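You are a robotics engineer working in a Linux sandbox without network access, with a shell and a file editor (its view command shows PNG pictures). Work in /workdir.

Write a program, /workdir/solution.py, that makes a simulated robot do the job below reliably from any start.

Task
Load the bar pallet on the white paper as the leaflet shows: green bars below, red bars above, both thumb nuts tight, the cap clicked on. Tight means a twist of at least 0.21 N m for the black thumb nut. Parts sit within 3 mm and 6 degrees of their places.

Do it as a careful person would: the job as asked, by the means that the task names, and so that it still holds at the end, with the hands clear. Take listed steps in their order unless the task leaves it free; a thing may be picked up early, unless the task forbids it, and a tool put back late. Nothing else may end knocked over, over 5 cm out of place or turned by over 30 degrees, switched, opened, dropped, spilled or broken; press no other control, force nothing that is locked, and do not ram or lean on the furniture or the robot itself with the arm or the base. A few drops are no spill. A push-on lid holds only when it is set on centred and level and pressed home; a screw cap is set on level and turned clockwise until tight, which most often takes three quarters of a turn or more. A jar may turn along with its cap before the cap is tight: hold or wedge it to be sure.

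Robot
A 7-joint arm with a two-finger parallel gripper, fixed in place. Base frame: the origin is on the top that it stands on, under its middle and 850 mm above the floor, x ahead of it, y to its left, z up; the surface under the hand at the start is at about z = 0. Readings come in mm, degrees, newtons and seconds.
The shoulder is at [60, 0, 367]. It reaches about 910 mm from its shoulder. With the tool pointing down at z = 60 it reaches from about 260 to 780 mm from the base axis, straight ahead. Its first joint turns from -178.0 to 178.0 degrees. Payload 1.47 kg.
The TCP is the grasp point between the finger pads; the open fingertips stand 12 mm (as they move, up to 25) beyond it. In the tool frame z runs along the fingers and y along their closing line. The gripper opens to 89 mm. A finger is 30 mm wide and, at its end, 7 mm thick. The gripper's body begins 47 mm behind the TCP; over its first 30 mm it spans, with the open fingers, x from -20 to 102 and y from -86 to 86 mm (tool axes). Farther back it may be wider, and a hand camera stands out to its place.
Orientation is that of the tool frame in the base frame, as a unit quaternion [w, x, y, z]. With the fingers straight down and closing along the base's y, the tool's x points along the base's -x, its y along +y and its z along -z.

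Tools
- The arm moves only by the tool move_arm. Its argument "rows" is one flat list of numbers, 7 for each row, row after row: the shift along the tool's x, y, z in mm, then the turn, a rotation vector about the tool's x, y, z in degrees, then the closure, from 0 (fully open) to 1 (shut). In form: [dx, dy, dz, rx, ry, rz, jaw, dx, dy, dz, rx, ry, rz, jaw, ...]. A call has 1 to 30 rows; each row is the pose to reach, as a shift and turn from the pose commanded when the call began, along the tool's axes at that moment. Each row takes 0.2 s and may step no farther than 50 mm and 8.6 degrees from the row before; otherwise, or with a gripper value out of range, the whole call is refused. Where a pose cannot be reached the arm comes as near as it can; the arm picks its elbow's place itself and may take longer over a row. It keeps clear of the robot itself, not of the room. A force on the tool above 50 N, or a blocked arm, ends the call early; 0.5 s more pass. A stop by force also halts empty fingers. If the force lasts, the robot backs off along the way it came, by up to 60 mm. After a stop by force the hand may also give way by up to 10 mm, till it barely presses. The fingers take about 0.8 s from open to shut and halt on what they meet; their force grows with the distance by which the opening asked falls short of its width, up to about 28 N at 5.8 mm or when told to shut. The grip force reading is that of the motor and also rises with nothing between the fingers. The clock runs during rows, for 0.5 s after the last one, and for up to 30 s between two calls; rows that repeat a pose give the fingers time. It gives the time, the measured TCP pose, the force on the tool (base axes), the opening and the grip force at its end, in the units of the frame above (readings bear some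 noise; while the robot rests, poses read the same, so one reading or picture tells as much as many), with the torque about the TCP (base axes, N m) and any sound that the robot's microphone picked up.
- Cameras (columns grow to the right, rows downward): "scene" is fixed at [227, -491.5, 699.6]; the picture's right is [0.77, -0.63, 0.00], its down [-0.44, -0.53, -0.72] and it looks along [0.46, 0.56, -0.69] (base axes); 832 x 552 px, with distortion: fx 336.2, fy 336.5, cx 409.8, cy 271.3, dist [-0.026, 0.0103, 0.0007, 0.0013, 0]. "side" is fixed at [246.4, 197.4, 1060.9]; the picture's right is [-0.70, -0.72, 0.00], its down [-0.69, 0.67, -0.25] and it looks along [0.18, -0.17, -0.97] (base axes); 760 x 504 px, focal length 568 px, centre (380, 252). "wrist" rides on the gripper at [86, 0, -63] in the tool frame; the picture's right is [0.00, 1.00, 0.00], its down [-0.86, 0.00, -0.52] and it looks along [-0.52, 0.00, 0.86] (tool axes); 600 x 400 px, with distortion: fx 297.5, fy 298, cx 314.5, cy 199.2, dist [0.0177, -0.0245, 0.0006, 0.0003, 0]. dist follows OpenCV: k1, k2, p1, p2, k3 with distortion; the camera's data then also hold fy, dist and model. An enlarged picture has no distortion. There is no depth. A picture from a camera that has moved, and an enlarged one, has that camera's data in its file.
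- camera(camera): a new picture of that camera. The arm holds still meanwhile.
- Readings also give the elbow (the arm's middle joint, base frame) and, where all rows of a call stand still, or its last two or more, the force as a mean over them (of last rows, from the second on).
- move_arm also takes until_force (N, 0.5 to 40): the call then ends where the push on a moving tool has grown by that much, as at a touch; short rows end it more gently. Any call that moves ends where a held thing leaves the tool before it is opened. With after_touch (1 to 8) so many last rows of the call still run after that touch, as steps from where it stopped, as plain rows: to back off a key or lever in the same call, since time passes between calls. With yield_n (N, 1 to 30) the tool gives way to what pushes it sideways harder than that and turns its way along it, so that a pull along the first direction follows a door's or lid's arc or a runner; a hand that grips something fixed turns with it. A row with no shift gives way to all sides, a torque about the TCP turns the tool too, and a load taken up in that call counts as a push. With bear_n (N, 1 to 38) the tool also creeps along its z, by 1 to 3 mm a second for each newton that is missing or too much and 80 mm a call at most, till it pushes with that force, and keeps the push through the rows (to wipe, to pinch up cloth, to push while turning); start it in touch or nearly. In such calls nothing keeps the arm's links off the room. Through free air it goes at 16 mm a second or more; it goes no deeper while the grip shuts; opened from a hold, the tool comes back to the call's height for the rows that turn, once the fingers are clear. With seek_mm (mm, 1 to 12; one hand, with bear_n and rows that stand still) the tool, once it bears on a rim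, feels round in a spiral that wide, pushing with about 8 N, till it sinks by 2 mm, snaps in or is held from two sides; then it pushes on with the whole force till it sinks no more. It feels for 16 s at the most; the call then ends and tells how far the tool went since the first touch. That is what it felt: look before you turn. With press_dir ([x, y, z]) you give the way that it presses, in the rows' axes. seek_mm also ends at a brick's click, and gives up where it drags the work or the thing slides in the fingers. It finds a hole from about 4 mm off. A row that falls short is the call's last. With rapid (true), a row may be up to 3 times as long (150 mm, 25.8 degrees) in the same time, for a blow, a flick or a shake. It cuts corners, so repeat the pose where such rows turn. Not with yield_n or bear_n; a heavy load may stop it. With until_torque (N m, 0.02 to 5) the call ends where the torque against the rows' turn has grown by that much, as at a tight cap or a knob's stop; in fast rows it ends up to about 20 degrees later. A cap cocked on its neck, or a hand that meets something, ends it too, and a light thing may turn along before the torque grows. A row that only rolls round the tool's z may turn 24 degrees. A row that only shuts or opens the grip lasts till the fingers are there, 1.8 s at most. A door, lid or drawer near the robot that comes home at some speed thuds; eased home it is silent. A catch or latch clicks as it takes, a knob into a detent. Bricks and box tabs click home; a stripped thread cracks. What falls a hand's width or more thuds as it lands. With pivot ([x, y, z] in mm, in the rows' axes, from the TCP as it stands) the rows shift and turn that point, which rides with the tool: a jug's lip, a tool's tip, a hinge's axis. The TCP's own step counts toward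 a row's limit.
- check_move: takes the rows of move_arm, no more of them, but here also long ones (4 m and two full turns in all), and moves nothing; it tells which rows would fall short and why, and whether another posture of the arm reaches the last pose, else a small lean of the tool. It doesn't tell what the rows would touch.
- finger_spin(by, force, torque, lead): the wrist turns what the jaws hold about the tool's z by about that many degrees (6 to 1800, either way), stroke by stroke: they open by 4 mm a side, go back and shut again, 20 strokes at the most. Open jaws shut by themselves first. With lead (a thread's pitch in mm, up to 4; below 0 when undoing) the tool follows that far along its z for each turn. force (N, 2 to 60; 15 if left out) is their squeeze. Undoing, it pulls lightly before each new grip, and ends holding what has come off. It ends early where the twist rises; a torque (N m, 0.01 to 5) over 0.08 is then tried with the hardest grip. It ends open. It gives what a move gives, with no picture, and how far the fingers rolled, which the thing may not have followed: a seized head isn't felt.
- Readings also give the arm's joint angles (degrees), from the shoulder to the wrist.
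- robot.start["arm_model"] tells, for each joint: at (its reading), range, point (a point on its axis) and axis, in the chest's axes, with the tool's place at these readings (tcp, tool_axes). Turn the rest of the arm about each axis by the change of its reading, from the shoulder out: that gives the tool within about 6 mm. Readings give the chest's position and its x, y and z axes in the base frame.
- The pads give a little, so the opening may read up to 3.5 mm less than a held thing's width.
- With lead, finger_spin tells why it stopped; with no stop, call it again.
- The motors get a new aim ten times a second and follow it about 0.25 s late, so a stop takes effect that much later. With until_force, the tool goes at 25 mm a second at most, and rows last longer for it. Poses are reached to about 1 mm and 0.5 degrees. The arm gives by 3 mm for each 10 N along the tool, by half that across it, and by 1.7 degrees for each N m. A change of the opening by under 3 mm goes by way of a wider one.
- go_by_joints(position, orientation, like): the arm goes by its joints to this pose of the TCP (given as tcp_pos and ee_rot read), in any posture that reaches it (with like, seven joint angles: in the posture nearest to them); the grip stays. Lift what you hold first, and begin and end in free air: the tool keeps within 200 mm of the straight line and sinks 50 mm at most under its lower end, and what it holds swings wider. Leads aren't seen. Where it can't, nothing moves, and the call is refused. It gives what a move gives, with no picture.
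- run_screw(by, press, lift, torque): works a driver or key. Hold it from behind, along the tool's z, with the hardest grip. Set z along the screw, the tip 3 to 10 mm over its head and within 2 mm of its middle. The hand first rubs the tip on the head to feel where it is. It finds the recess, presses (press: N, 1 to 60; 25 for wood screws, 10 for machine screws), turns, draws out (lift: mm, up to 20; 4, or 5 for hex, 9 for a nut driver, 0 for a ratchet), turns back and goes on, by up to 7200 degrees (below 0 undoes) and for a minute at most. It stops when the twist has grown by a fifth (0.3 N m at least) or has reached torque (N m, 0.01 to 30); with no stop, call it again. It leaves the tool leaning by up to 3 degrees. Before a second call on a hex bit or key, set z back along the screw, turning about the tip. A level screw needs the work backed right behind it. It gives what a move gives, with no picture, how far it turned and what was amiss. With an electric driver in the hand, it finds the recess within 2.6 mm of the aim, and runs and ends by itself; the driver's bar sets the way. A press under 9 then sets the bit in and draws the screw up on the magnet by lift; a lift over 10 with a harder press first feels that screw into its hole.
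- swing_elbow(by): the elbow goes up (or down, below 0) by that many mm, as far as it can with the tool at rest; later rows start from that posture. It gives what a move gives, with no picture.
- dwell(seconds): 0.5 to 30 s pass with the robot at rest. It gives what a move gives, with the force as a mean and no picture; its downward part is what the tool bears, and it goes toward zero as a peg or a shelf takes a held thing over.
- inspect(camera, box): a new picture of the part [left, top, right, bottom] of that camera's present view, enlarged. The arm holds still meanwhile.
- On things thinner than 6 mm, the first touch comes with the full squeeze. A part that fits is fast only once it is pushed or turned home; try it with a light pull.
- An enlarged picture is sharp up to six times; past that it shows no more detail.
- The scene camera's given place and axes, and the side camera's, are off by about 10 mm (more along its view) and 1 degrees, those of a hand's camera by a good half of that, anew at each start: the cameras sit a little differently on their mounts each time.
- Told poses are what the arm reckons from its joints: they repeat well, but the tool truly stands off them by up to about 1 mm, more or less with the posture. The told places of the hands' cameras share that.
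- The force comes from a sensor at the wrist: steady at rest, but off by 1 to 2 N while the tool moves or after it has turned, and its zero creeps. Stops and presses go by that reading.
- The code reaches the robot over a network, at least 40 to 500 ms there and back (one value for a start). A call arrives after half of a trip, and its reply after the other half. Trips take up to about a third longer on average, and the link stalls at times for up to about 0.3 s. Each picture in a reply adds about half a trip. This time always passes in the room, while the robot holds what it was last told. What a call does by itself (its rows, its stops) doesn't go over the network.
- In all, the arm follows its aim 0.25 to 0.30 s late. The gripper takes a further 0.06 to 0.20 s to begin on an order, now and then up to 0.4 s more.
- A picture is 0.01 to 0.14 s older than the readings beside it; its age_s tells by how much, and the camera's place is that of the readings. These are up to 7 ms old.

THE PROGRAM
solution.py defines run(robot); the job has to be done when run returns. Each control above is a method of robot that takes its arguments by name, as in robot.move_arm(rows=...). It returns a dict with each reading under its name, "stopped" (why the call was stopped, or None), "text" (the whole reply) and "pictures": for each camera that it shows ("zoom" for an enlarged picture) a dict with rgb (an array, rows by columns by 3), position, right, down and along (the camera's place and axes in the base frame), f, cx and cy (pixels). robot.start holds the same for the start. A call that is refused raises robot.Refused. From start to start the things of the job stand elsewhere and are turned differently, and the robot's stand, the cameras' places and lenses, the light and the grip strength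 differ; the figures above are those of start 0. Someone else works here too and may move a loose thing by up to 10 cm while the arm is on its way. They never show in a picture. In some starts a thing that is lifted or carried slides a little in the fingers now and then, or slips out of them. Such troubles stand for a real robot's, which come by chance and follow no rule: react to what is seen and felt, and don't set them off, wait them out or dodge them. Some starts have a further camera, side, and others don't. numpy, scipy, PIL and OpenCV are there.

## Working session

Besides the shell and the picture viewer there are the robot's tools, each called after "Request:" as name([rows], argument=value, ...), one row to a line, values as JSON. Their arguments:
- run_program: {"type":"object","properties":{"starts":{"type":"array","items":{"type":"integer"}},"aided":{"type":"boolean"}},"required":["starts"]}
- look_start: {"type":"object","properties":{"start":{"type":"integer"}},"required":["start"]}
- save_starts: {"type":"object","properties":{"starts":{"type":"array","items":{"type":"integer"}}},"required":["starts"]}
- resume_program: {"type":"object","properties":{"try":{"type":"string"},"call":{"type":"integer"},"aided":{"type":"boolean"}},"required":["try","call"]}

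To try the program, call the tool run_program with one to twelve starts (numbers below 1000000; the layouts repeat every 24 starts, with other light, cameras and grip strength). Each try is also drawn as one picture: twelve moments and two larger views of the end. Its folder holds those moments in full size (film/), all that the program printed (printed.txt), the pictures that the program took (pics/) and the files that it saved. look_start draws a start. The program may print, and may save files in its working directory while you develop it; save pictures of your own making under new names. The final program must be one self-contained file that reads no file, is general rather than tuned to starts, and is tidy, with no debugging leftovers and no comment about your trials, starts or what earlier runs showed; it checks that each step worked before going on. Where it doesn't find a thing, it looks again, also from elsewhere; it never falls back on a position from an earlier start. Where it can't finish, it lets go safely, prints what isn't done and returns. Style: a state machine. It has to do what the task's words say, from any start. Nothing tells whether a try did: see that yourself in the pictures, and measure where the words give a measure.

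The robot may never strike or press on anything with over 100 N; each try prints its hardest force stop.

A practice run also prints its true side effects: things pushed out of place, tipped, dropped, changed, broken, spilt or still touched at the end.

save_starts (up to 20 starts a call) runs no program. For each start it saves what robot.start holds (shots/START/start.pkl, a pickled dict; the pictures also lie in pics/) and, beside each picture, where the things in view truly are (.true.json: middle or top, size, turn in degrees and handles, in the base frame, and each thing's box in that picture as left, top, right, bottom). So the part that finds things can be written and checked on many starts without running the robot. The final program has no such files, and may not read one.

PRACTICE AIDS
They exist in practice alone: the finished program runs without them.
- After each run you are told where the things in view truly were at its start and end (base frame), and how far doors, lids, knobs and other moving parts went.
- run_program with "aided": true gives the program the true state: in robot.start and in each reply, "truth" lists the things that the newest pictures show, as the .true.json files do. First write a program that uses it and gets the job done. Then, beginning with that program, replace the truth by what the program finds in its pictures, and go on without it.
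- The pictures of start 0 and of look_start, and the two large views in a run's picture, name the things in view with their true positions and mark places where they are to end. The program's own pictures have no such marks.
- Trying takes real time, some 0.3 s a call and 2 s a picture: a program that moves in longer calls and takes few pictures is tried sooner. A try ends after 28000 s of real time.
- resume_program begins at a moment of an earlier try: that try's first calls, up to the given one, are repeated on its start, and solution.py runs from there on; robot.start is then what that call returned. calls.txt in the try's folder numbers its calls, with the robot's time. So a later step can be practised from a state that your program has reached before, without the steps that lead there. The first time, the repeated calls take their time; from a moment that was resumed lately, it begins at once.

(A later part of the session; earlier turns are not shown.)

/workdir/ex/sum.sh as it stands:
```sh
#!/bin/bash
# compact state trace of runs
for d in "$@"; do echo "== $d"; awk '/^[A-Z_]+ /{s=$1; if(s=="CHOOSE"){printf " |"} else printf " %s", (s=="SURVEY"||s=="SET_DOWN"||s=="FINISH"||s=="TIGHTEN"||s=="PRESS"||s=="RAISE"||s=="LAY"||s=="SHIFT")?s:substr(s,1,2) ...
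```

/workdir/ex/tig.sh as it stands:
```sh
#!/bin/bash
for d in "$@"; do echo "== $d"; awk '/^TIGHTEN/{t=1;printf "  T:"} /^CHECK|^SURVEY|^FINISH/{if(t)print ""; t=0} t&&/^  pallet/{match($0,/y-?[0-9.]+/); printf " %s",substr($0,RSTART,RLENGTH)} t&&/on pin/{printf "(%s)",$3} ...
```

```bash
cd /workdir; ex/tig.sh runs/027*; ex/sum.sh runs/027*
```

```text
== runs/027_start69
  T: y126.0(8.2) [0.2:1100/7] y125.9(3.5) [0.2:123/3T] [0.37:12/1] [0.35:12/1] [0.32:12/1] y125.9(2.9) [0.2:1/2T] [0.37:12/1] [0.35:0/2T] y125.9(2.7) [0.2:0/2T] [0.37:0/2T] y126.0(2.8) [0.2:1/2T] [0.37:1/2T] y125.0(2.8) [0.2:1/2T] [0.37:1/2T] y123.6(3.0) [0.2:1/2T] [0.37:0/2T] y123.3(3.1) [0.2:1/2T] [0.37:1/2T]
== runs/027_start78
  T: y131.7(8.9) [0.2:1150/7] y131.5(3.9) [0.2:1022/8T] [0.37:0/2T] y130.4(-0.4)
  T: y130.8(9.1) [0.2:1150/7] y130.6(4.4) [0.2:1022/8T] [0.37:0/2T] y127.6(0.2)
== runs/027_start80
  T: y131.7(9.1) [0.2:1150/7] y131.6(4.5) [0.2:1024/8T] [0.37:1/2T] y131.7(0.1)
  T: y131.4(8.7) [0.2:1130/7] y131.3(4.2) [0.2:1030/8T] [0.37:12/1] [0.35:1/2T] y131.1(0.0)
== runs/027_start81
  T: y0.2(8.9) [0.2:1170/7] y0.2(4.2) [0.2:1016/8T] [0.37:0/2T] y0.2(0.2)
  T: y0.3(9.0) [0.2:1180/7] y0.3(4.3) [0.2:950/7T] [0.37:12/1] [0.35:12/1] [0.32:1/2T] y0.9(-0.1)
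== runs/027_start82
  T: y-2.0(9.0) [0.2:1170/7] y-2.0(3.9) [0.2:1014/8T] [0.37:0/2T] y-1.9(-0.3)
  T: y-2.0(8.5) [0.2:1140/7] y-1.9(4.1) [0.2:1025/8T] [0.37:0/2T] y-3.8(-0.1)
== runs/027_start83
  T: y44.5(9.0) [0.2:1170/7] y44.5(3.9) [0.2:993/8T] [0.37:1/2T] y44.6(-0.1)
  T: y45.1(8.7) [0.2:1180/7] y45.4(3.9) [0.2:950/7T] [0.37:1/2T] y44.8(-0.3)
== runs/027_start84
  T: y116.2(8.6) [0.2:1140/7] y116.2(3.5) [0.2:1036/8T] [0.37:0/2T] y115.9(-0.8)
  T: y116.1(8.8) [0.2:1050/7] y116.1(4.7) [0.2:1040/7] y116.1(0.5) [0.2:100/3T] [0.37:12/1] [0.35:11/1] [0.32:1/2T] y115.7(0.0)
== runs/027_start85
  T: y90.3(9.4) [0.2:1180/7] y90.4(4.2) [0.2:948/7T] [0.37:12/1] [0.35:12/1] [0.32:0/2T] y89.0(0.1)
  T: y88.7(9.3) [0.2:1170/7] y88.7(5.0) [0.2:992/8T] [0.37:1/2T] y87.8(0.7)
== runs/027_start86
  T: y44.3(8.6) [0.2:1140/7] y44.2(4.0) [0.2:1037/8T] [0.37:12/1] [0.35:12/1] [0.32:1/2T] y42.6(-0.7)
  T: y42.2(8.8) [0.2:1050/7] y42.2(4.7) [0.2:1050/7] y42.3(0.0) [0.2:83/3T] [0.37:0/2T] y34.9(-0.2)
== runs/027_start87
  T: y90.0(9.4) [0.2:1140/7] y89.9(4.7) [0.2:1026/8T] [0.37:1/2T] y90.0(-0.1)
  T: y90.2(9.1) [0.2:1040/7] y90.2(4.8) [0.2:1050/7] y90.2(0.5) [0.2:62/3T] [0.37:1/2T] y90.3(0.5)
== runs/027_start88
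  T: y121.9(9.4) [0.2:1160/7] y121.4(4.5) [0.2:1023/8T] [0.37:12/2] [0.35:12/2] [0.32:0/2T] y90.4(0.3)
== runs/027_start89
  T: y89.7(9.1) [0.2:1170/7] y89.7(4.0) [0.2:1015/8T] [0.37:12/1] [0.35:0/2T] y89.7(0.1)
  T: y89.8(9.1) [0.2:1130/7] y89.8(4.4) [0.2:1026/8T] [0.37:1/2T] y88.1(0.4)
== runs/027_start69
 SURVEY |n AP PI SET_DOWN | RAISE LAY SURVEY |g .(-1.1) |g .(-0.8) |g AP PI AL AL AL AL AL AL AL AL AL AL AL IN CH(-0.6) |g .(-0.8) |g AP PI AL IN~~ CH(3.7) |d .(2.2) |r .(0.8) |r .(2.7) |r AP PI AL IN~~ CH(3.9) |r ~(-0.6) |r .(1.6) |s ~(2.6) |n AP PI AL IN~ TIGHTEN(8.2)(3.5)(2.9)(2.7)(2.8)(2.8)(3.0)(3.1) FINISH
== runs/027_start78
 SURVEY |n AP PI SET_DOWN | RAISE LAY SURVEY |n AP PI SET_DOWN | SHIFT SURVEY |g .(-0.7) |g .(-1.1) |g AP PI AL AL AL IN CH(None) SURVEY |g AP PI AL SET_DOWN |g .(-1.6) |g .(-0.9) |g AP PI AL IN~~ AL IN CH(-0.2) |d .(0.6) |r .(-0.6) |r .(-1.0) |r .(-0.2) |r .(-0.7) |r .(-0.4) |s .(0.1) |n AP PI AL IN~ TIGHTEN(8.9)(3.9)(-0.4) CH(-0.4) |n AP PI AL IN~ TIGHTEN(9.1)(4.4)(0.2) CH(0.3) |c AP PI AL IN PRESS CH(1.2) | FINISH
== runs/027_start80
 SURVEY SURVEY | RAISE LAY SURVEY |g .(-0.3) |g .(-2.0) |g .(-0.0) |g .(-0.2) |g AP PI AL IN~~ AL IN CH(-0.4) |d .(1.4) |r .(-1.0) |r .(-0.6) |r AP PI AL IN~~ CH(-0.8) |r ~(-0.7) |r .(-0.7) |s AP PI AL SET_DOWN |s ~(0.6) |n AP PI AL IN TIGHTEN(9.1)(4.5)(0.1) CH(0.1) |n AP PI AL IN~ TIGHTEN(8.7)(4.2)(0.0) CH(0.1) |c AP PI AL IN PRESS CH(3.2) SURVEY | CH(3.4) SURVEY | CH(3.0) SURVEY | CH(3.2) SURVEY | CH(3.1) SURVEY | CH(3.1) SURVEY | CH(2.7) | FINISH
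== runs/027_start81
 SURVEY |g .(0.1) |g .(0.1) |g .(0.1) |g .(-1.3) |g AP PI AL SET_DOWN |g AP PI AL SURVEY |g ~(0.7) |d .(1.3) |r .(-1.0) |r .(-0.6) |r .(-0.3) |r AP PI AL AL IN CH(0.2) |r .(-0.2) |s .(0.8) |n AP PI AL IN TIGHTEN(8.9)(4.2)(0.2) CH(0.0) |n AP PI AL IN TIGHTEN(9.0)(4.3)(-0.1) CH(-0.2) |c AP PI AL IN PRESS CH(1.8) | FINISH
== runs/027_start82
 SURVEY |g .(-0.0) |g .(-0.5) |g .(-0.3) |g .(-0.4) |g AP PI AL IN~ AL SET_DOWN |g AP PI AL IN~~ AL IN CH(-0.9) |d ~(1.0) |r .(-0.6) |r AP PI AL IN~~ AL IN~~ AL IN~~ AL IN~~ AL IN~~ AL IN CH(-0.8) |r .(-0.1) |r .(-0.7) |r .(-0.3) |s .(0.4) |n AP PI AL IN TIGHTEN(9.0)(3.9)(-0.3) CH(-0.0) |n AP PI AL IN TIGHTEN(8.5)(4.1)(-0.1) CH(-0.5) |c AP PI AL IN PRESS CH(1.4) | FINISH
== runs/027_start83
 SURVEY |g .(-1.5) |g .(-1.4) |g .(-0.0) |g AP PI AL IN~~ AL SET_DOWN |g .(-0.3) |g AP PI AL SET_DOWN |g .(-0.6) |d .(0.9) |r .(-0.6) |r AP PI AL IN~~ CH(-1.4) |r .(-1.8) |r .(-0.8) |r .(-0.3) |s .(0.6) |n AP PI AP |n AP PI AL IN TIGHTEN(9.0)(3.9)(-0.1) CH(-0.4) |n AP PI AL IN TIGHTEN(8.7)(3.9)(-0.3) CH(-0.4) |c AP PI AL IN PRESS CH(1.8) | FINISH
== runs/027_start84
 SURVEY | RAISE LAY SURVEY | SHIFT SURVEY |g AP PI AL SURVEY |g .(-1.3) |g .(-1.3) |g .(1.0) |g .(1.0) |g .(-1.0) |d AP PI AL SURVEY |d .(0.6) |r .(-0.9) |r .(-1.0) |r .(0.1) |r .(0.8) |r ~(0.2) |s .(0.2) |n AP PI AL IN TIGHTEN(8.6)(3.5)(-0.8) CH(-0.8) |n AP PI AL SURVEY |n AP PI AL IN TIGHTEN(8.8)(4.7)(0.5)(0.0) CH(-0.1) | SURVEY | SURVEY |c AP PI AL SET_DOWN |c AP PI AL IN PRESS CH(1.9) | FINISH
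== runs/027_start85
 SURVEY |g .(-0.5) |g .(0.2) |g .(1.0) |g AP PI AL SET_DOWN |g .(-1.3) |g AP PI AL SET_DOWN |g .(-0.1) |d .(1.3) |r .(-1.7) |r AP PI AL IN~~~ CH(-2.0) |r .(-1.5) |r .(-0.5) |r .(-0.5) |s .(1.6) |n AP PI AL IN TIGHTEN(9.4)(4.2)(0.1) CH(0.3) |n AP PI AL IN TIGHTEN(9.3)(5.0)(0.7) CH(0.5) |c AP PI AP |c AP PI AL IN PRESS CH(None) SURVEY | CH(1.4) | FINISH
== runs/027_start86
 SURVEY | SHIFT SURVEY |g .(0.2) |g AP PI AL AL IN CH(-0.2) |g AP PI AL SET_DOWN |g .(-1.0) |g AP PI AL SET_DOWN |g AP PI AL SURVEY |g .(-0.5) |g AP PI AL SURVEY |g AP PI AL SET_DOWN |g .(-0.2) |d AP PI AL SURVEY |d .(0.2) |r .(0.0) |r .(-0.9) |r .(-0.5) |r AP PI AL AL IN CH(-0.3) |r ~(0.0) |s .(-0.5) |n AP PI AL IN TIGHTEN(8.6)(4.0)(-0.7) CH(-0.6) |n AP PI AL IN TIGHTEN(8.8)(4.7)(0.0)(-0.2) CH(-0.4) |c AP PI AL IN PRESS CH(0.9) | FINISH
== runs/027_start87
 SURVEY |g .(0.2) |g .(-0.5) |g .(0.0) |g AP PI AL SET_DOWN |g .(-0.4) |g AP PI AL SET_DOWN |g ~(-0.8) |d .(1.8) |r .(-0.3) |r .(-0.8) |r ~(-0.1) |r .(-0.1) |r ~(-0.6) |s .(1.0) |n AP PI AL IN TIGHTEN(9.4)(4.7)(-0.1) CH(-0.4) |n AP PI AL IN TIGHTEN(9.1)(4.8)(0.5)(0.5) CH(-0.5) |c AP PI AL IN PRESS CH(1.0) | FINISH
== runs/027_start88
 SURVEY |r AP PI SET_DOWN | RAISE LAY SURVEY |g .(0.4) |g .(-0.9) |g .(-1.7) |g ~(0.0) |g ~(-1.1) |d .(1.6) |r .(-1.4) |r ~(-0.9) |r .(-0.1) |r .(-1.0) |r .(-0.1) |s .(1.4) |n AP PI AL IN TIGHTEN(9.4)(4.5)(0.3) CH(0.2) |n AP PI AL SET_DOWN |n AP PI AL SET_DOWN |n AP PI AL SET_DOWN |n AP PI AL SET_DOWN |n AP PI AL SET_DOWN |n AP PI AL SET_DOWN |n AP PI AL SET_DOWN |n AP PI AL SET_DOWN |n AP PI AL SET_DOWN |n AP PI AL SET_DOWN |n AP PI AL SET_DOWN |n AP PI AL SET_DOWN |n AP PI AL SET_DOWN |n AP PI AL SET_DOWN |n AP PI AL SET_DOWN |n AP PI AL SET_DOWN |n AP PI AL SET_DOWN |n AP PI AL SET_DOWN |n AP PI AL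 SET_DOWN |n AP PI AL SET_DOWN FINISH
== runs/027_start89
 SURVEY |g AP PI AL SURVEY |g .(-0.4) |g AP PI AL SET_DOWN |g .(-0.2) |g AP PI AL SET_DOWN |g AP PI AL IN~~ AL IN CH(0.4) |g AP PI AL SET_DOWN |g AP PI AL IN~~ AL IN~~ AL IN~ CH(-0.9) |d ~(1.7) |r .(-0.2) |r .(-0.1) |r .(-0.6) |r .(-0.3) |r AP PI AL SET_DOWN |r .(0.1) |s .(1.4) |n AP PI AL IN TIGHTEN(9.1)(4.0)(0.1) CH(-0.2) |n AP PI AP | SURVEY |n AP PI AL IN TIGHTEN(9.1)(4.4)(0.4) CH(-0.1) |c AP PI AL IN PRESS CH(0.9) | FINISH
```

```bash
cd /workdir; cat src/50_arm.py
```

```text
# ---------------------------------------------------------------- the arm

class Chain:
    """The arm's kinematics, from the model that the robot tells."""

    def __init__(self, start):
        model, chest = start["arm_model"], np.array(start["chest position"], float)
        self.zero = np.array(model["at"], float)
        self.limits = np.array(model["range"], float) + (4, -4)
        self.limits[3] = (26, 178)
        self.points = np.array(model["point"], float) + chest
        self.axes = unit(np.array(model["axis"], float))
        self.tool = frame(model["tcp"] + chest, Rotation.from_matrix(np.array(model["tool_axes"]).T).as_matrix())
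        self.shoulder = self.points[0]

    def forward(self, joints):
        """Tool pose, and a point on each joint's axis with that axis."""
        rotation, shift, points, axes = np.eye(3), np.zeros(3), [], []
        for point, axis, angle in zip(self.points, self.axes, joints - self.zero):
            points.append(rotation @ point + shift)
            axes.append(rotation @ axis)
            rotation = rotation @ turn(axis * angle)
            shift = points[-1] - rotation @ point
        return frame(shift, rotation) @ self.tool, np.array(points), np.array(axes)

    def solve(self, goal, like, weights=(0.05, 0.05, 1, 0.05, 0.3, 0.05, 0.02)):
        """Joint angles for a tool pose, in a posture near `like`; None if there are none."""
        low, high = self.limits.T
        joints = np.clip(like, low, high)
        for count in range(45):
            pose, points, axes = self.forward(joints)
            miss = np.r_[(goal[:3, 3] - pose[:3, 3]) / 300, np.radians(turn_of(goal[:3, :3] @ pose[:3, :3].T))]
            if count > 12 and np.linalg.norm(miss) < 3e-4:
                return joints
            slopes = np.vstack([np.cross(axes, pose[:3, 3] - points).T / 300, axes.T])
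            pull = np.square(weights) * (3e-3 if count < 12 else 0.0)
            stiff = pull + (2e-3 if count < 12 else 2e-4)
            for _ in range(3):
                step = np.degrees(np.linalg.solve(slopes.T @ slopes + np.diag(stiff),
                                                  slopes.T @ miss + pull * np.radians(like - joints)))
                stuck = (np.abs(step) > 1e-3) & np.where(step < 0, joints <= low, joints >= high)
                if not stuck.any():
                    break
                stiff = stiff + 1e4 * stuck
            joints = np.clip(joints + step * min(1, 25 / max(np.abs(step).max(), 1e-9)), low, high)
        return None

    def radius(self, point):
        return gap(point, self.shoulder)

    def bearing(self, point):
        return np.degrees(np.arctan2(*(point - self.shoulder)[1::-1]))

    def within(self, point, near, far):
        """The nearest point in a ring round the base."""
        ring = self.shoulder + np.clip(self.radius(point), near, far) * heading(self.bearing(point))
        return np.array([ring[0], ring[1], point[2]])

    def posture(self, goal):
        """Joint angles for a tool pose with the elbow up and near the line to the hand, or None."""
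        wrist = goal[:3, 3] - 270 * goal[:3, 2]
        radius = self.radius(wrist)
        lean, bend = (np.interp(radius, (200, 700), ends) for ends in ((5, 55), (155, 60)))
        for swing in (0, 25) if 190 < radius < 240 else (0,):
            like = np.array([self.bearing(wrist), lean, swing, bend, swing, 35, 0])
            like[6] = wrap(yaw_of(self.forward(like)[0]) - yaw_of(goal))
            joints = self.solve(goal, like)
            if joints is not None:
                points = self.forward(joints)[1] - self.shoulder
                swung = abs(points[3] @ unit(np.cross(points[4], UP)))
                if swung < 150 and np.hypot(*points[4, :2]) > 138 and abs(joints[4]) < 80:
                    return joints
        return None

    def legs(self, start, end, depth=3):
        """Postures to pass through so that the tool keeps near the straight line, but off the base."""
        a, b = self.forward(start)[0], self.forward(end)[0]
        least = min(self.radius(a), self.radius(b), 330)

        def on_line(share):
            return self.within(a[:3, 3] + share * (b[:3, 3] - a[:3, 3]), least, np.inf)

        strays = False
        for share in (0.25, 0.5, 0.75):
            pose = self.forward(start + share * (end - start))[0]
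            off = pose[:3, 3] - on_line(share)
            lean = np.linalg.norm(pose[:3, 2] - (a[:3, 2] + share * (b[:3, 2] - a[:3, 2])))
            strays |= np.linalg.norm(off) > 45 or off[2] < -10 or lean > 0.17
        if depth and strays:
            like = (start + end) / 2
            pose = self.forward(like)[0]
            level = turn(np.degrees(np.cross(pose[:3, 2], unit(a[:3, 2] + b[:3, 2])))) @ pose[:3, :3]
            middle = self.solve(frame(on_line(0.5), level), like, np.ones(7))
            if middle is not None:
                return self.legs(start, middle, depth - 1) + self.legs(middle, end, depth - 1)
        return [end]


class Arm:
    """The robot's calls, in base-frame poses. `aim` is the pose that it was last told."""

    def __init__(self, robot):
        self.robot, self.reading = robot, robot.start
        self.chain = Chain(robot.start)
        self.aim = self.pose
        self.closure = 0.0
        self.mount = np.eye(4)
        self.latched = False  # whether the cap was last heard to snap on rather than to pop off

    @property
    def pose(self):
        w, x, y, z = self.reading["ee_rot"]
        return frame(self.reading["tcp_pos"], Rotation.from_quat([x, y, z, w]).as_matrix())

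    @property
    def joints(self):
        return np.array(self.reading["joint angles"], float)

    @property
    def opening(self):
        return self.reading["opening"]

    @property
    def force(self):
        return np.array(self.reading["force"], float)

    def call(self, name, **arguments):
        self.reading = getattr(self.robot, name)(**arguments)
        for sound in re.findall("snap|click|pop", str(self.reading.get("heard"))):
            self.latched = sound != "pop"
        return self.reading["stopped"]

    def rows(self, goal, step=35.0, swing=7.0):
        change = inverse(self.aim) @ goal
        whole = np.r_[change[:3, 3], turn_of(change)]
        count = int(max(1, np.ceil(np.linalg.norm(whole[:3]) / step), np.ceil(np.linalg.norm(whole[3:]) / swing)))
        return [[*(whole * k / count), self.closure] for k in range(1, count + 1)]

    def move(self, goal, step=35.0, swing=7.0, **guard):
        """Move straight to a pose; returns whether the move ran to its end."""
        while True:
            rows = self.rows(goal, step, swing)
            begin, last = self.aim, np.array(rows[:30][-1])
            stopped = self.call("move_arm", rows=[float(v) for row in rows[:30] for v in row], **guard)
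            self.aim = begin @ frame(last[:3], turn(last[3:6]))
            if stopped and "row's line" in stopped:
                way = self.aim[:3, 3] - begin[:3, 3]
                share = np.clip((self.pose[:3, 3] - begin[:3, 3]) @ way / max(way @ way, 1e-6), 0, 1)
                self.aim = begin @ frame(share * last[:3], turn(share * last[3:6]))
            elif stopped or np.linalg.norm(self.aim[:3, 3] - self.pose[:3, 3]) > 6:
                self.aim = self.pose
                return False
            if stopped or len(rows) <= 30:
                return not stopped

    def shift(self, by, **how):
        return self.move(shifted(self.aim, by), **how)

    def unwind(self, angle):
        """Roll the hand till the last joint stands at an angle."""
        part = (angle - self.joints[6]) / 2
        for _ in range(2):
            self.move(self.aim @ flat(0, 0, 0, part), swing=20)

    def can_move(self, goal):
        reply = self.robot.check_move(rows=[float(v) for row in self.rows(goal, 45.0, 8.0)[:30] for v in row])
        return "fall short" not in reply["text"] or str(reply.get("would fall short")).startswith("no")

    def travel(self, goal, joints, again=True):
        """Go by the joints through free air; returns whether the arm got there."""
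        legs = self.chain.legs(self.joints, joints)
        for leg in legs:
            pose = goal if leg is legs[-1] else self.chain.forward(leg)[0]
            x, y, z, w = Rotation.from_matrix(pose[:3, :3]).as_quat()
            try:
                stopped = self.call("go_by_joints", position=pose[:3, 3].tolist(), orientation=[w, x, y, z],
                                    like=leg.tolist())
            except self.robot.Refused:
                if leg is not legs[-1]:
                    continue
                if alike(self.aim, goal, 130, 30):
                    return self.move(goal)
                return again and self.unfold() and self.travel(goal, joints, False)
            self.aim = self.pose if stopped else pose
            if stopped:
                return False
        return True

    def unfold(self):
        """Move the hand out from near the base, where the arm may find no way by its joints."""
        place = self.chain.within(self.aim[:3, 3] + 20 * UP, 310, np.inf)
        return gap(place, self.aim) > 20 and self.move(frame(place, self.aim[:3, :3]))

    def follow(self, poses):
        """Pass through poses, one row for each; returns whether the move ran to its end."""
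        changes = [inverse(self.aim) @ pose for pose in poses]
        stopped = self.call("move_arm", rows=[float(v) for change in changes
                                              for v in (*change[:3, 3], *turn_of(change), self.closure)])
        arrived = not stopped and np.linalg.norm(poses[-1][:3, 3] - self.pose[:3, 3]) < 10
        self.aim = poses[-1] if arrived else self.pose
        return arrived

    def wiggle(self, first, last):
        """Press down lightly and feel round in a spiral between two radii, so that a hole finds its pin."""
        spiral = [radius * heading(45 * k) - depth * UP
                  for k, (radius, depth) in enumerate(np.linspace((first, 1.0), (last, 2.4), 28))]
        self.follow([shifted(self.aim, shift) for shift in spiral + [-2.4 * UP] * 2])

    def spin(self, degrees, torque, lead=0):
        """Turn what stands between the fingers clockwise; returns whether the twist rose to the torque."""
        stopped = self.call("finger_spin", by=int(degrees), torque=torque,
                            **({"force": 9, "lead": lead} if lead else {}))
        self.aim = self.pose
        return "torque asked for" in (stopped or "")

    def set_opening(self, opening):
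        """The opening that the fingers take during the next move."""
        self.closure = float(np.clip(1 - opening / FULL_OPENING, 0, 1))

    def grip(self, opening):
        self.set_opening(opening)
        self.call("move_arm", rows=[0, 0, 0, 0, 0, 0, self.closure])

    def look(self, box=None):
        """A picture of the hand camera, or an enlarged part of it."""
        if box is None:
            self.call("dwell", seconds=0.5)
            picture = self.robot.camera(camera="wrist")["pictures"]["wrist"]
        else:
            picture = self.robot.inspect(camera="wrist", box=[int(v) for v in box])["pictures"]["zoom"]
        return View(picture, self.mount, self.pose, self.opening)

    def zoom(self, view, point, size):
        """Enlarge so many millimetres round a point of the view just taken."""
        half = np.clip(size * view.scale(point) / 2, 34, view.height / 2) * np.array([view.width / view.height, 1])
        middle = np.clip(view.project(point), half, (view.width, view.height) - half)
        return self.look(np.r_[middle - half, middle + half].round())

    def fixed_views(self):
        names = [name for name in self.robot.start["pictures"] if name != "wrist"]
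        return [View(self.robot.camera(camera=name)["pictures"][name]) for name in names]
```

```bash
cd /workdir; awk '/^TIGHTEN/{t=1} t{print} /^CHECK/{if(t)exit}' runs/027_start88/log.txt | grep -v " camera \| inspect " | cut -c1-420; ls runs/027_start88 | head -20
```

```text
TIGHTEN nut
   #404 731s move_a [201.4 226.9 116.4] F [ 0.2 -0.1 -0.2] o 45.5    
   #405 733s move_a [201.7 227.8 116.5] F [ 0.   0.  -0.3] o 45.5    
   #406 734s move_a [201.6 227.7 116.4] F [ 0.2  0.  -0.3] o 45.5    
   #407 735s move_a [201.2 227.5 141.6] F [ 0.  -0.5  0. ] o 45.2    
   #408 736s go_by_ [202.8 226.9 141.9] F [ 0.   0.2 -0.1] o 45.5  [ 57 -15   1 169   1  26 -81]  
  pallet True [257.9 163.8  -0.5] y121.9 t0.3 0.73
  on pin 9.4 ((0.94), [-0.3, -0.1])
   #412 742s move_a [202.7 226.3 114.8] F [0.1 0.  0.1] o 45.2 {'until_force': 7}   
   #413 805s finger [202.5 227.  108.7] F [-0.3  0.  -0.3] o 46.4 {'by': 1500, 'torque': 0.2, 'force': 9, 'lead': 1.5} [ 13  -8  51 169  22  17 165]  {'fingers rolled': 1160.0, 'strokes': 7}
   #414 807s move_a [202.5 227.  108.7] F [ 0.  -0.1 -0.2] o 45.5    
   #415 809s move_a [203.  227.5 108.6] F [-1.2 -0.3 -0.9] o 45.5    
   #416 811s move_a [202.5 227.5 108.9] F [-0.1  0.  -0.2] o 45.5    
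   #417 812s move_a [202.5 227.3 134.3] F [-0.6 -0.1 -0.3] o 45.5    
   #418 814s go_by_ [202.8 226.4 137.8] F [ 0.   0.  -0.4] o 45.5  [ 57 -14   1 170   0  24 -80]  
  pallet True [257.7 164.   -0.5] y121.4 t0.3 0.72
  on pin 4.5 ((0.93), [-0.2, -0.0])
   #422 820s move_a [203.3 227.1 110.9] F [-0.1 -0.2 -0.1] o 45.5 {'until_force': 7}   
   #423 890s finger [202.3 226.3 104.5] F [-1.  -0.3 -0.6] o 47.3 {'by': 1494, 'torque': 0.2, 'force': 9, 'lead': 1.5} [ 36  -5  24 170   7  15  -9] STOP the twist at the wrist rose to the torque asked for {'fingers rolled': 1023.0, 'strokes': 8}
   #424 903s finger [204.6 227.4 104.3] F [-1.1 -0.5 -0.8] o 46.7 {'by': 12, 'torque': 0.37} [ 34  -4  25 169   6  15   4]  {'fingers rolled': 12.0, 'strokes': 2}
   #425 916s finger [206.4 228.4 104.9] F [-1.2 -0.5 -0.7] o 46.4 {'by': 12, 'torque': 0.35} [ 33  -4  27 169   6  15  16]  {'fingers rolled': 12.0, 'strokes': 2}
   #426 928s finger [207.7 228.3 104.8] F [-1.1 -0.4 -0.7] o 46.4 {'by': 12, 'torque': 0.32} [ 32  -4  27 169   7  15  22] STOP the twist at the wrist rose to the torque asked for {'fingers rolled': 0.0, 'strokes': 2}
   #427 930s move_a [207.7 228.3 104.7] F [-0.8 -0.8 -0.7] o 45.5    
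   #428 931s move_a [208.2 228.9 104.4] F [-0.6 -0.4 -0.4] o 45.5    
   #429 933s move_a [208.  228.7 104.3] F [ 0.  -0.1 -0.1] o 45.5    
   #430 934s move_a [207.8 228.5 129.7] F [ 0.1 -0.1  0. ] o 45.5    
   #431 935s go_by_ [203.2 227.2 134.4] F [0.3 0.  0.3] o 45.5  [ 57 -13   0 170   1  23 -80]  
  pallet True [225.6 146.   -0.6] y90.4 t0.3 0.85
  on pin 0.3 ((0.98), [0.5, 1.0])
CHECK nut
calls.txt
film
film.png
log.txt
pics
printed.txt
solution.py
state129.pkl
state152.pkl
state172.pkl
state200.pkl
state225.pkl
state248.pkl
state270.pkl
state293.pkl
state313.pkl
state337.pkl
state359.pkl
state383.pkl
state438.pkl
```

```bash
cd /workdir; cat ex/debug.py
```

```text
# ---- development log (not part of the final program)
import pickle as _pk, time as _time
np.set_printoptions(suppress=True,precision=1,linewidth=200)
_LOG=open('log.txt','w'); _N=[0]; _VIEWS=[]
def L(*a): print(' '.join(map(str,a)).replace('np.float64',''),file=_LOG,flush=True)
def P6(T): return np.r_[T[:3,3],turn_of(T)].round(1)
def PD(T): return '%s y%.1f t%.1f'%(T[:3,3].round(1),yaw_of(T),min(tilt_of(T),180-tilt_of(T)))
class _Spy:
    def __init__(s,r): s.r=r; s.start=r.start; s.Refused=r.Refused; s.pic=0
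    def __getattr__(s,n):
        f=getattr(s.r,n)
        def g(**k):
            try: r=f(**k)
            except s.r.Refused as e: L('   #',_N[0],n,'REFUSED',str(e)[:150]); raise
            _N[0]+=1
            if n in('camera','inspect'): L('   #%d'%_N[0],n,k); return r
            if n=='check_move':
                if 'every row' not in r['text']: L('   #%d'%_N[0],'check',r['text'][:200])
                return r
            if n=='dwell': return r
            if n=='move_arm' and len(k['rows'])==210 and len(k)==1: k=dict(k,wig=1)
            kk={a:b for a,b in k.items() if a not in('rows','position','orientation','like','press_dir')}
            extra={a:b for a,b in r.items() if not a.startswith('stopped') and a not in('stopped','text','t','tcp_pos','ee_rot','force','torque','opening','grip_force','joint angles','elbow','chest position','chest axes','pictures','truth','stops so far','mean force',"joints allow a turn about the tool's z of")}
            L('   #%d %.0fs'%(_N[0],r['t']),n[:6],np.array(r['tcp_pos']),'F',np.array(r['force']),'o',r['opening'],kk or '',np.array(r['joint angles']).round().astype(int) if n in('go_by_joints','finger_spin') else '',('STOP '+r['stopped'].replace('the force on the tool changed by as much as was asked; the commanded pose now lies on the ro','touch')[:70]) if r['stopped'] else '',extra or '')
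            return r
        return g
def _wrap(name):
    full='on_'+name if name.upper() in State.__members__ else name
    f=getattr(Job,full)
    def g(self,*a,**k):
        if name.upper() in State.__members__: L(name.upper(),self.target.kind if self.target else '')
        t=_time.process_time(); r=f(self,*a,**k)
        b=self.bench
        if name=='survey':
            L('  mount',P6(self.arm.mount).tolist(),'pallet',b.pallet and (PD(b.pallet.pose),round(b.pallet.share,2),round(b.pallet.score)))
            for p in b.loose: L('   ',p.kind,PD(p.pose),round(p.share,2),round(p.agreed,2))
        if name in('choose','approach') and r in(State.APPROACH,State.PICK) and self.target and self.grasp is not None: L('  target',self.target.kind,PD(self.target.pose),round(self.target.share,2),'tool',PD(self.target.pose@self.grasp),'cpu %.1f'%(_time.process_time()-t))
        if name in('choose','lay') and b.berth is not None: L('  berth',PD(b.berth),'pallet',PD(b.pallet.pose),'cpu %.1f'%(_time.process_time()-t))
        if name=='see_held' and r: L('  held',P6(self.held@hand_down((0,0,0),0 if self.held[0,0]>0 else 180)) if self.target.kind not in ROUND else (self.held[:3,3].round(1),self.held[:3,2].round(3).tolist()),round(r.share,2))
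        if name=='see_pallet': L('  pallet',r,PD(b.pallet.pose),round(b.pallet.share,2))
        if name=='align' and r is State.INSERT: L('  pin',self.pin,'goal',PD(self.goal))
        if name=='see_on_pin': L('  on pin',r and round(r.middle[2]-b.seat(self.target.kind,self.pin)[2,3],1),r and (round(r.share,2),carry(inverse(b.seat(self.target.kind,self.pin)),r.middle)[:2].round(1).tolist()))
        if name=='check':
            _pk.dump(dict(mount=self.arm.mount,bench={k:[(p.kind,p.pose,p.share) for p in v] if k=='loose' else (v.kind,v.pose,v.share) if k=='pallet' else v for k,v in vars(b).items() if k not in('chain','grounds')}),open('state%d.pkl'%_N[0],'wb'))
        return r
    setattr(Job,full,g)
for _n in [s.name.lower() for s in State if s.name!='END']+['see_held','see_pallet','see_on_pin']: _wrap(_n)
_look=Arm.look
def _look2(self,box=None):
    v=_look(self,box); _VIEWS.append((_N[0],v.tool,v.opening,v.mount.copy())); _pk.dump(_VIEWS,open('views.pkl','wb')); return v
Arm.look=_look2
_run=run
def run(robot):
    try: _run(_Spy(robot))
    except Exception:
        import traceback; L(traceback.format_exc()); raise
```

```bash
cd /workdir; ex/tig.sh runs/02[0-3]* | grep "T:" | sed 's/.*\(y[-0-9.]*\)([-0-9.]*) \[0.2:\([0-9]*\/[0-9]*T\)\]/\1 \2/' | awk '{y0=substr($1,2)+0; s=$NF; sub(/\(.*/,"",s); y1=substr(s,2)+0; d=y1-y0; $1=""; $NF=""; printf "%.1f %s\n", d, $0}' | sort -n | awk '{print}' | head -90 | cut -c1-90
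```

```text
-8.1  996/8T [0.37:1/2T] 
-7.4  994/8T [0.37:1/2T] 
-7.1  1025/8T [0.37:1/2T] 
-6.6  1002/8T [0.37:1/2T] 
-3.8  82/2T [0.37:1/2T] 
-3.4  1002/8T [0.37:0/2T] 
-3.4  1038/8T [0.37:0/2T] 
-3.1  993/8T [0.37:1/2T] 
-2.9  1023/8T [0.37:1/2T] 
-2.8  1027/8T [0.37:0/2T] 
-2.5  1059/8T [0.37:1/2T] 
-2.5  84/3T [0.37:0/2T] 
-2.5  950/7T [0.37:1/2T] 
-2.3  1013/8T [0.37:1/2T] 
-2.2  1017/8T [0.37:1/2T] 
-2.1  1023/8T [0.37:1/2T] 
-2.0  1018/8T [0.37:12/1] [0.35:12/1] [0.32:1/2T] 
-1.7  1002/8T [0.37:0/2T] 
-1.7  1060/8T [0.37:1/2T] 
-1.7  474/7T [0.37:12/2] [0.35:12/1] [0.32:1/2T] 
-1.6  37/2T [0.37:12/1] [0.35:12/2] [0.32:1/2T] 
-1.4  1002/8T [0.37:0/2T] 
-1.4  1022/8T [0.37:1/2T] 
-1.3  1041/8T [0.37:12/1] [0.35:1/2T] 
-1.3  951/7T [0.37:1/2T] 
-1.2  1054/8T [0.37:1/2T] 
-1.2  83/3T [0.37:0/2T] 
-1.1  112/3T [0.37:1/2T] 
-1.1  993/8T [0.37:1/2T] 
-1.0  83/3T [0.37:0/2T] 
-1.0  992/8T [0.37:0/2T] 
-1.0  993/8T [0.37:0/2T] 
-0.8  1028/8T [0.37:12/1] [0.35:1/2T] 
-0.8  949/7T [0.37:0/2T] 
-0.7  1003/8T [0.37:1/2T] 
-0.7  1016/8T [0.37:12/2] [0.35:12/1] [0.32:1/2T] 
-0.7  1027/8T [0.37:0/2T] 
-0.7  1061/8T [0.37:1/2T] 
-0.5  81/3T [0.37:1/2T] 
-0.4  1028/8T [0.37:1/2T] 
-0.4  994/8T [0.37:1/2T] 
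-0.3  1013/8T [0.37:1/2T] 
-0.3  993/8T [0.37:1/2T] 
-0.2  993/8T [0.37:1/2T] 
-0.2  993/8T [0.37:12/1] [0.35:1/2T] 
-0.1  1028/8T [0.37:1/2T] 
-0.1  1054/8T [0.37:1/2T] 
-0.1  125/3T [0.37:12/2] [0.35:12/1] [0.32:1/2T] 
-0.1  950/7T [0.37:12/1] [0.35:1/2T] 
0.0  1017/8T [0.37:0/2T] 
0.0  1022/8T [0.37:0/2T] 
0.0  1025/8T [0.37:0/2T] 
0.0  1028/8T [0.37:12/1] [0.35:1/2T] 
0.0  1028/8T [0.37:12/1] [0.35:1/2T] 
0.0  1039/8T [0.37:0/2T] 
0.0  968/7T [0.37:12/1] [0.35:12/1] [0.32:1/2T] 
0.0  992/8T [0.37:1/2T] 
0.0  993/8T [0.37:12/1] [0.35:1/2T] 
0.1  1002/8T [0.37:0/2T] 
0.1  1003/8T [0.37:0/2T] 
0.1  1015/8T [0.37:0/2T] 
0.1  1022/8T [0.37:0/2T] 
0.1  1022/8T [0.37:0/2T] 
0.1  1027/8T [0.37:12/1] [0.35:12/1] [0.32:1/2T] 
0.1  1028/8T [0.37:12/1] [0.35:12/1] [0.32:1/2T] 
0.1  1039/8T [0.37:1/2T] 
0.1  993/8T [0.37:12/1] [0.35:1/2T] 
0.2  1027/8T [0.37:12/1] [0.35:1/2T] 
0.2  1031/8T [0.37:1/2T] 
0.2  1070/8T [0.37:12/1] [0.35:12/1] [0.32:1/2T] 
0.2  950/7T [0.37:1/2T] 
0.3  950/7T [0.37:1/2T] 
0.4  1034/8T [0.37:12/1] [0.35:1/2T] 
0.4  47/2T [0.37:1/2T] 
0.5  950/7T [0.37:1/2T] 
0.6  951/7T [0.37:12/1] [0.35:1/2T] 
0.6  994/8T [0.37:1/2T] 
0.7  950/7T [0.37:1/2T] 
0.7  951/7T [0.37:12/1] [0.35:1/2T] 
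0.8  993/8T [0.37:1/2T] 
0.9  1028/8T [0.37:1/2T] 
0.9  992/8T [0.37:0/2T] 
1.0  1/2T [0.37:12/1] [0.35:1/2T] 
1.0  84/3T [0.37:0/2T] 
```

```bash
cd /workdir; cat runs/027_start88/printed.txt | tail -5; tail -30 runs/027_start88/calls.txt | head -3; grep -n "" runs/027_start88/calls.txt | sed -n 420,428p | cut -c1-300
```

```text
Not done. Still to put on: 1 x nut, 1 x cap
901 1831.4 s move_arm
902 1833.7 s move_arm
903 1835.5 s move_arm
420:420 815.2 s camera
421:421 817.5 s inspect
422:422 819.7 s move_arm
423:423 889.6 s finger_spin
424:424 902.6 s finger_spin
425:425 915.7 s finger_spin
426:426 928.2 s finger_spin
427:427 929.9 s move_arm
428:428 931.3 s move_arm
```

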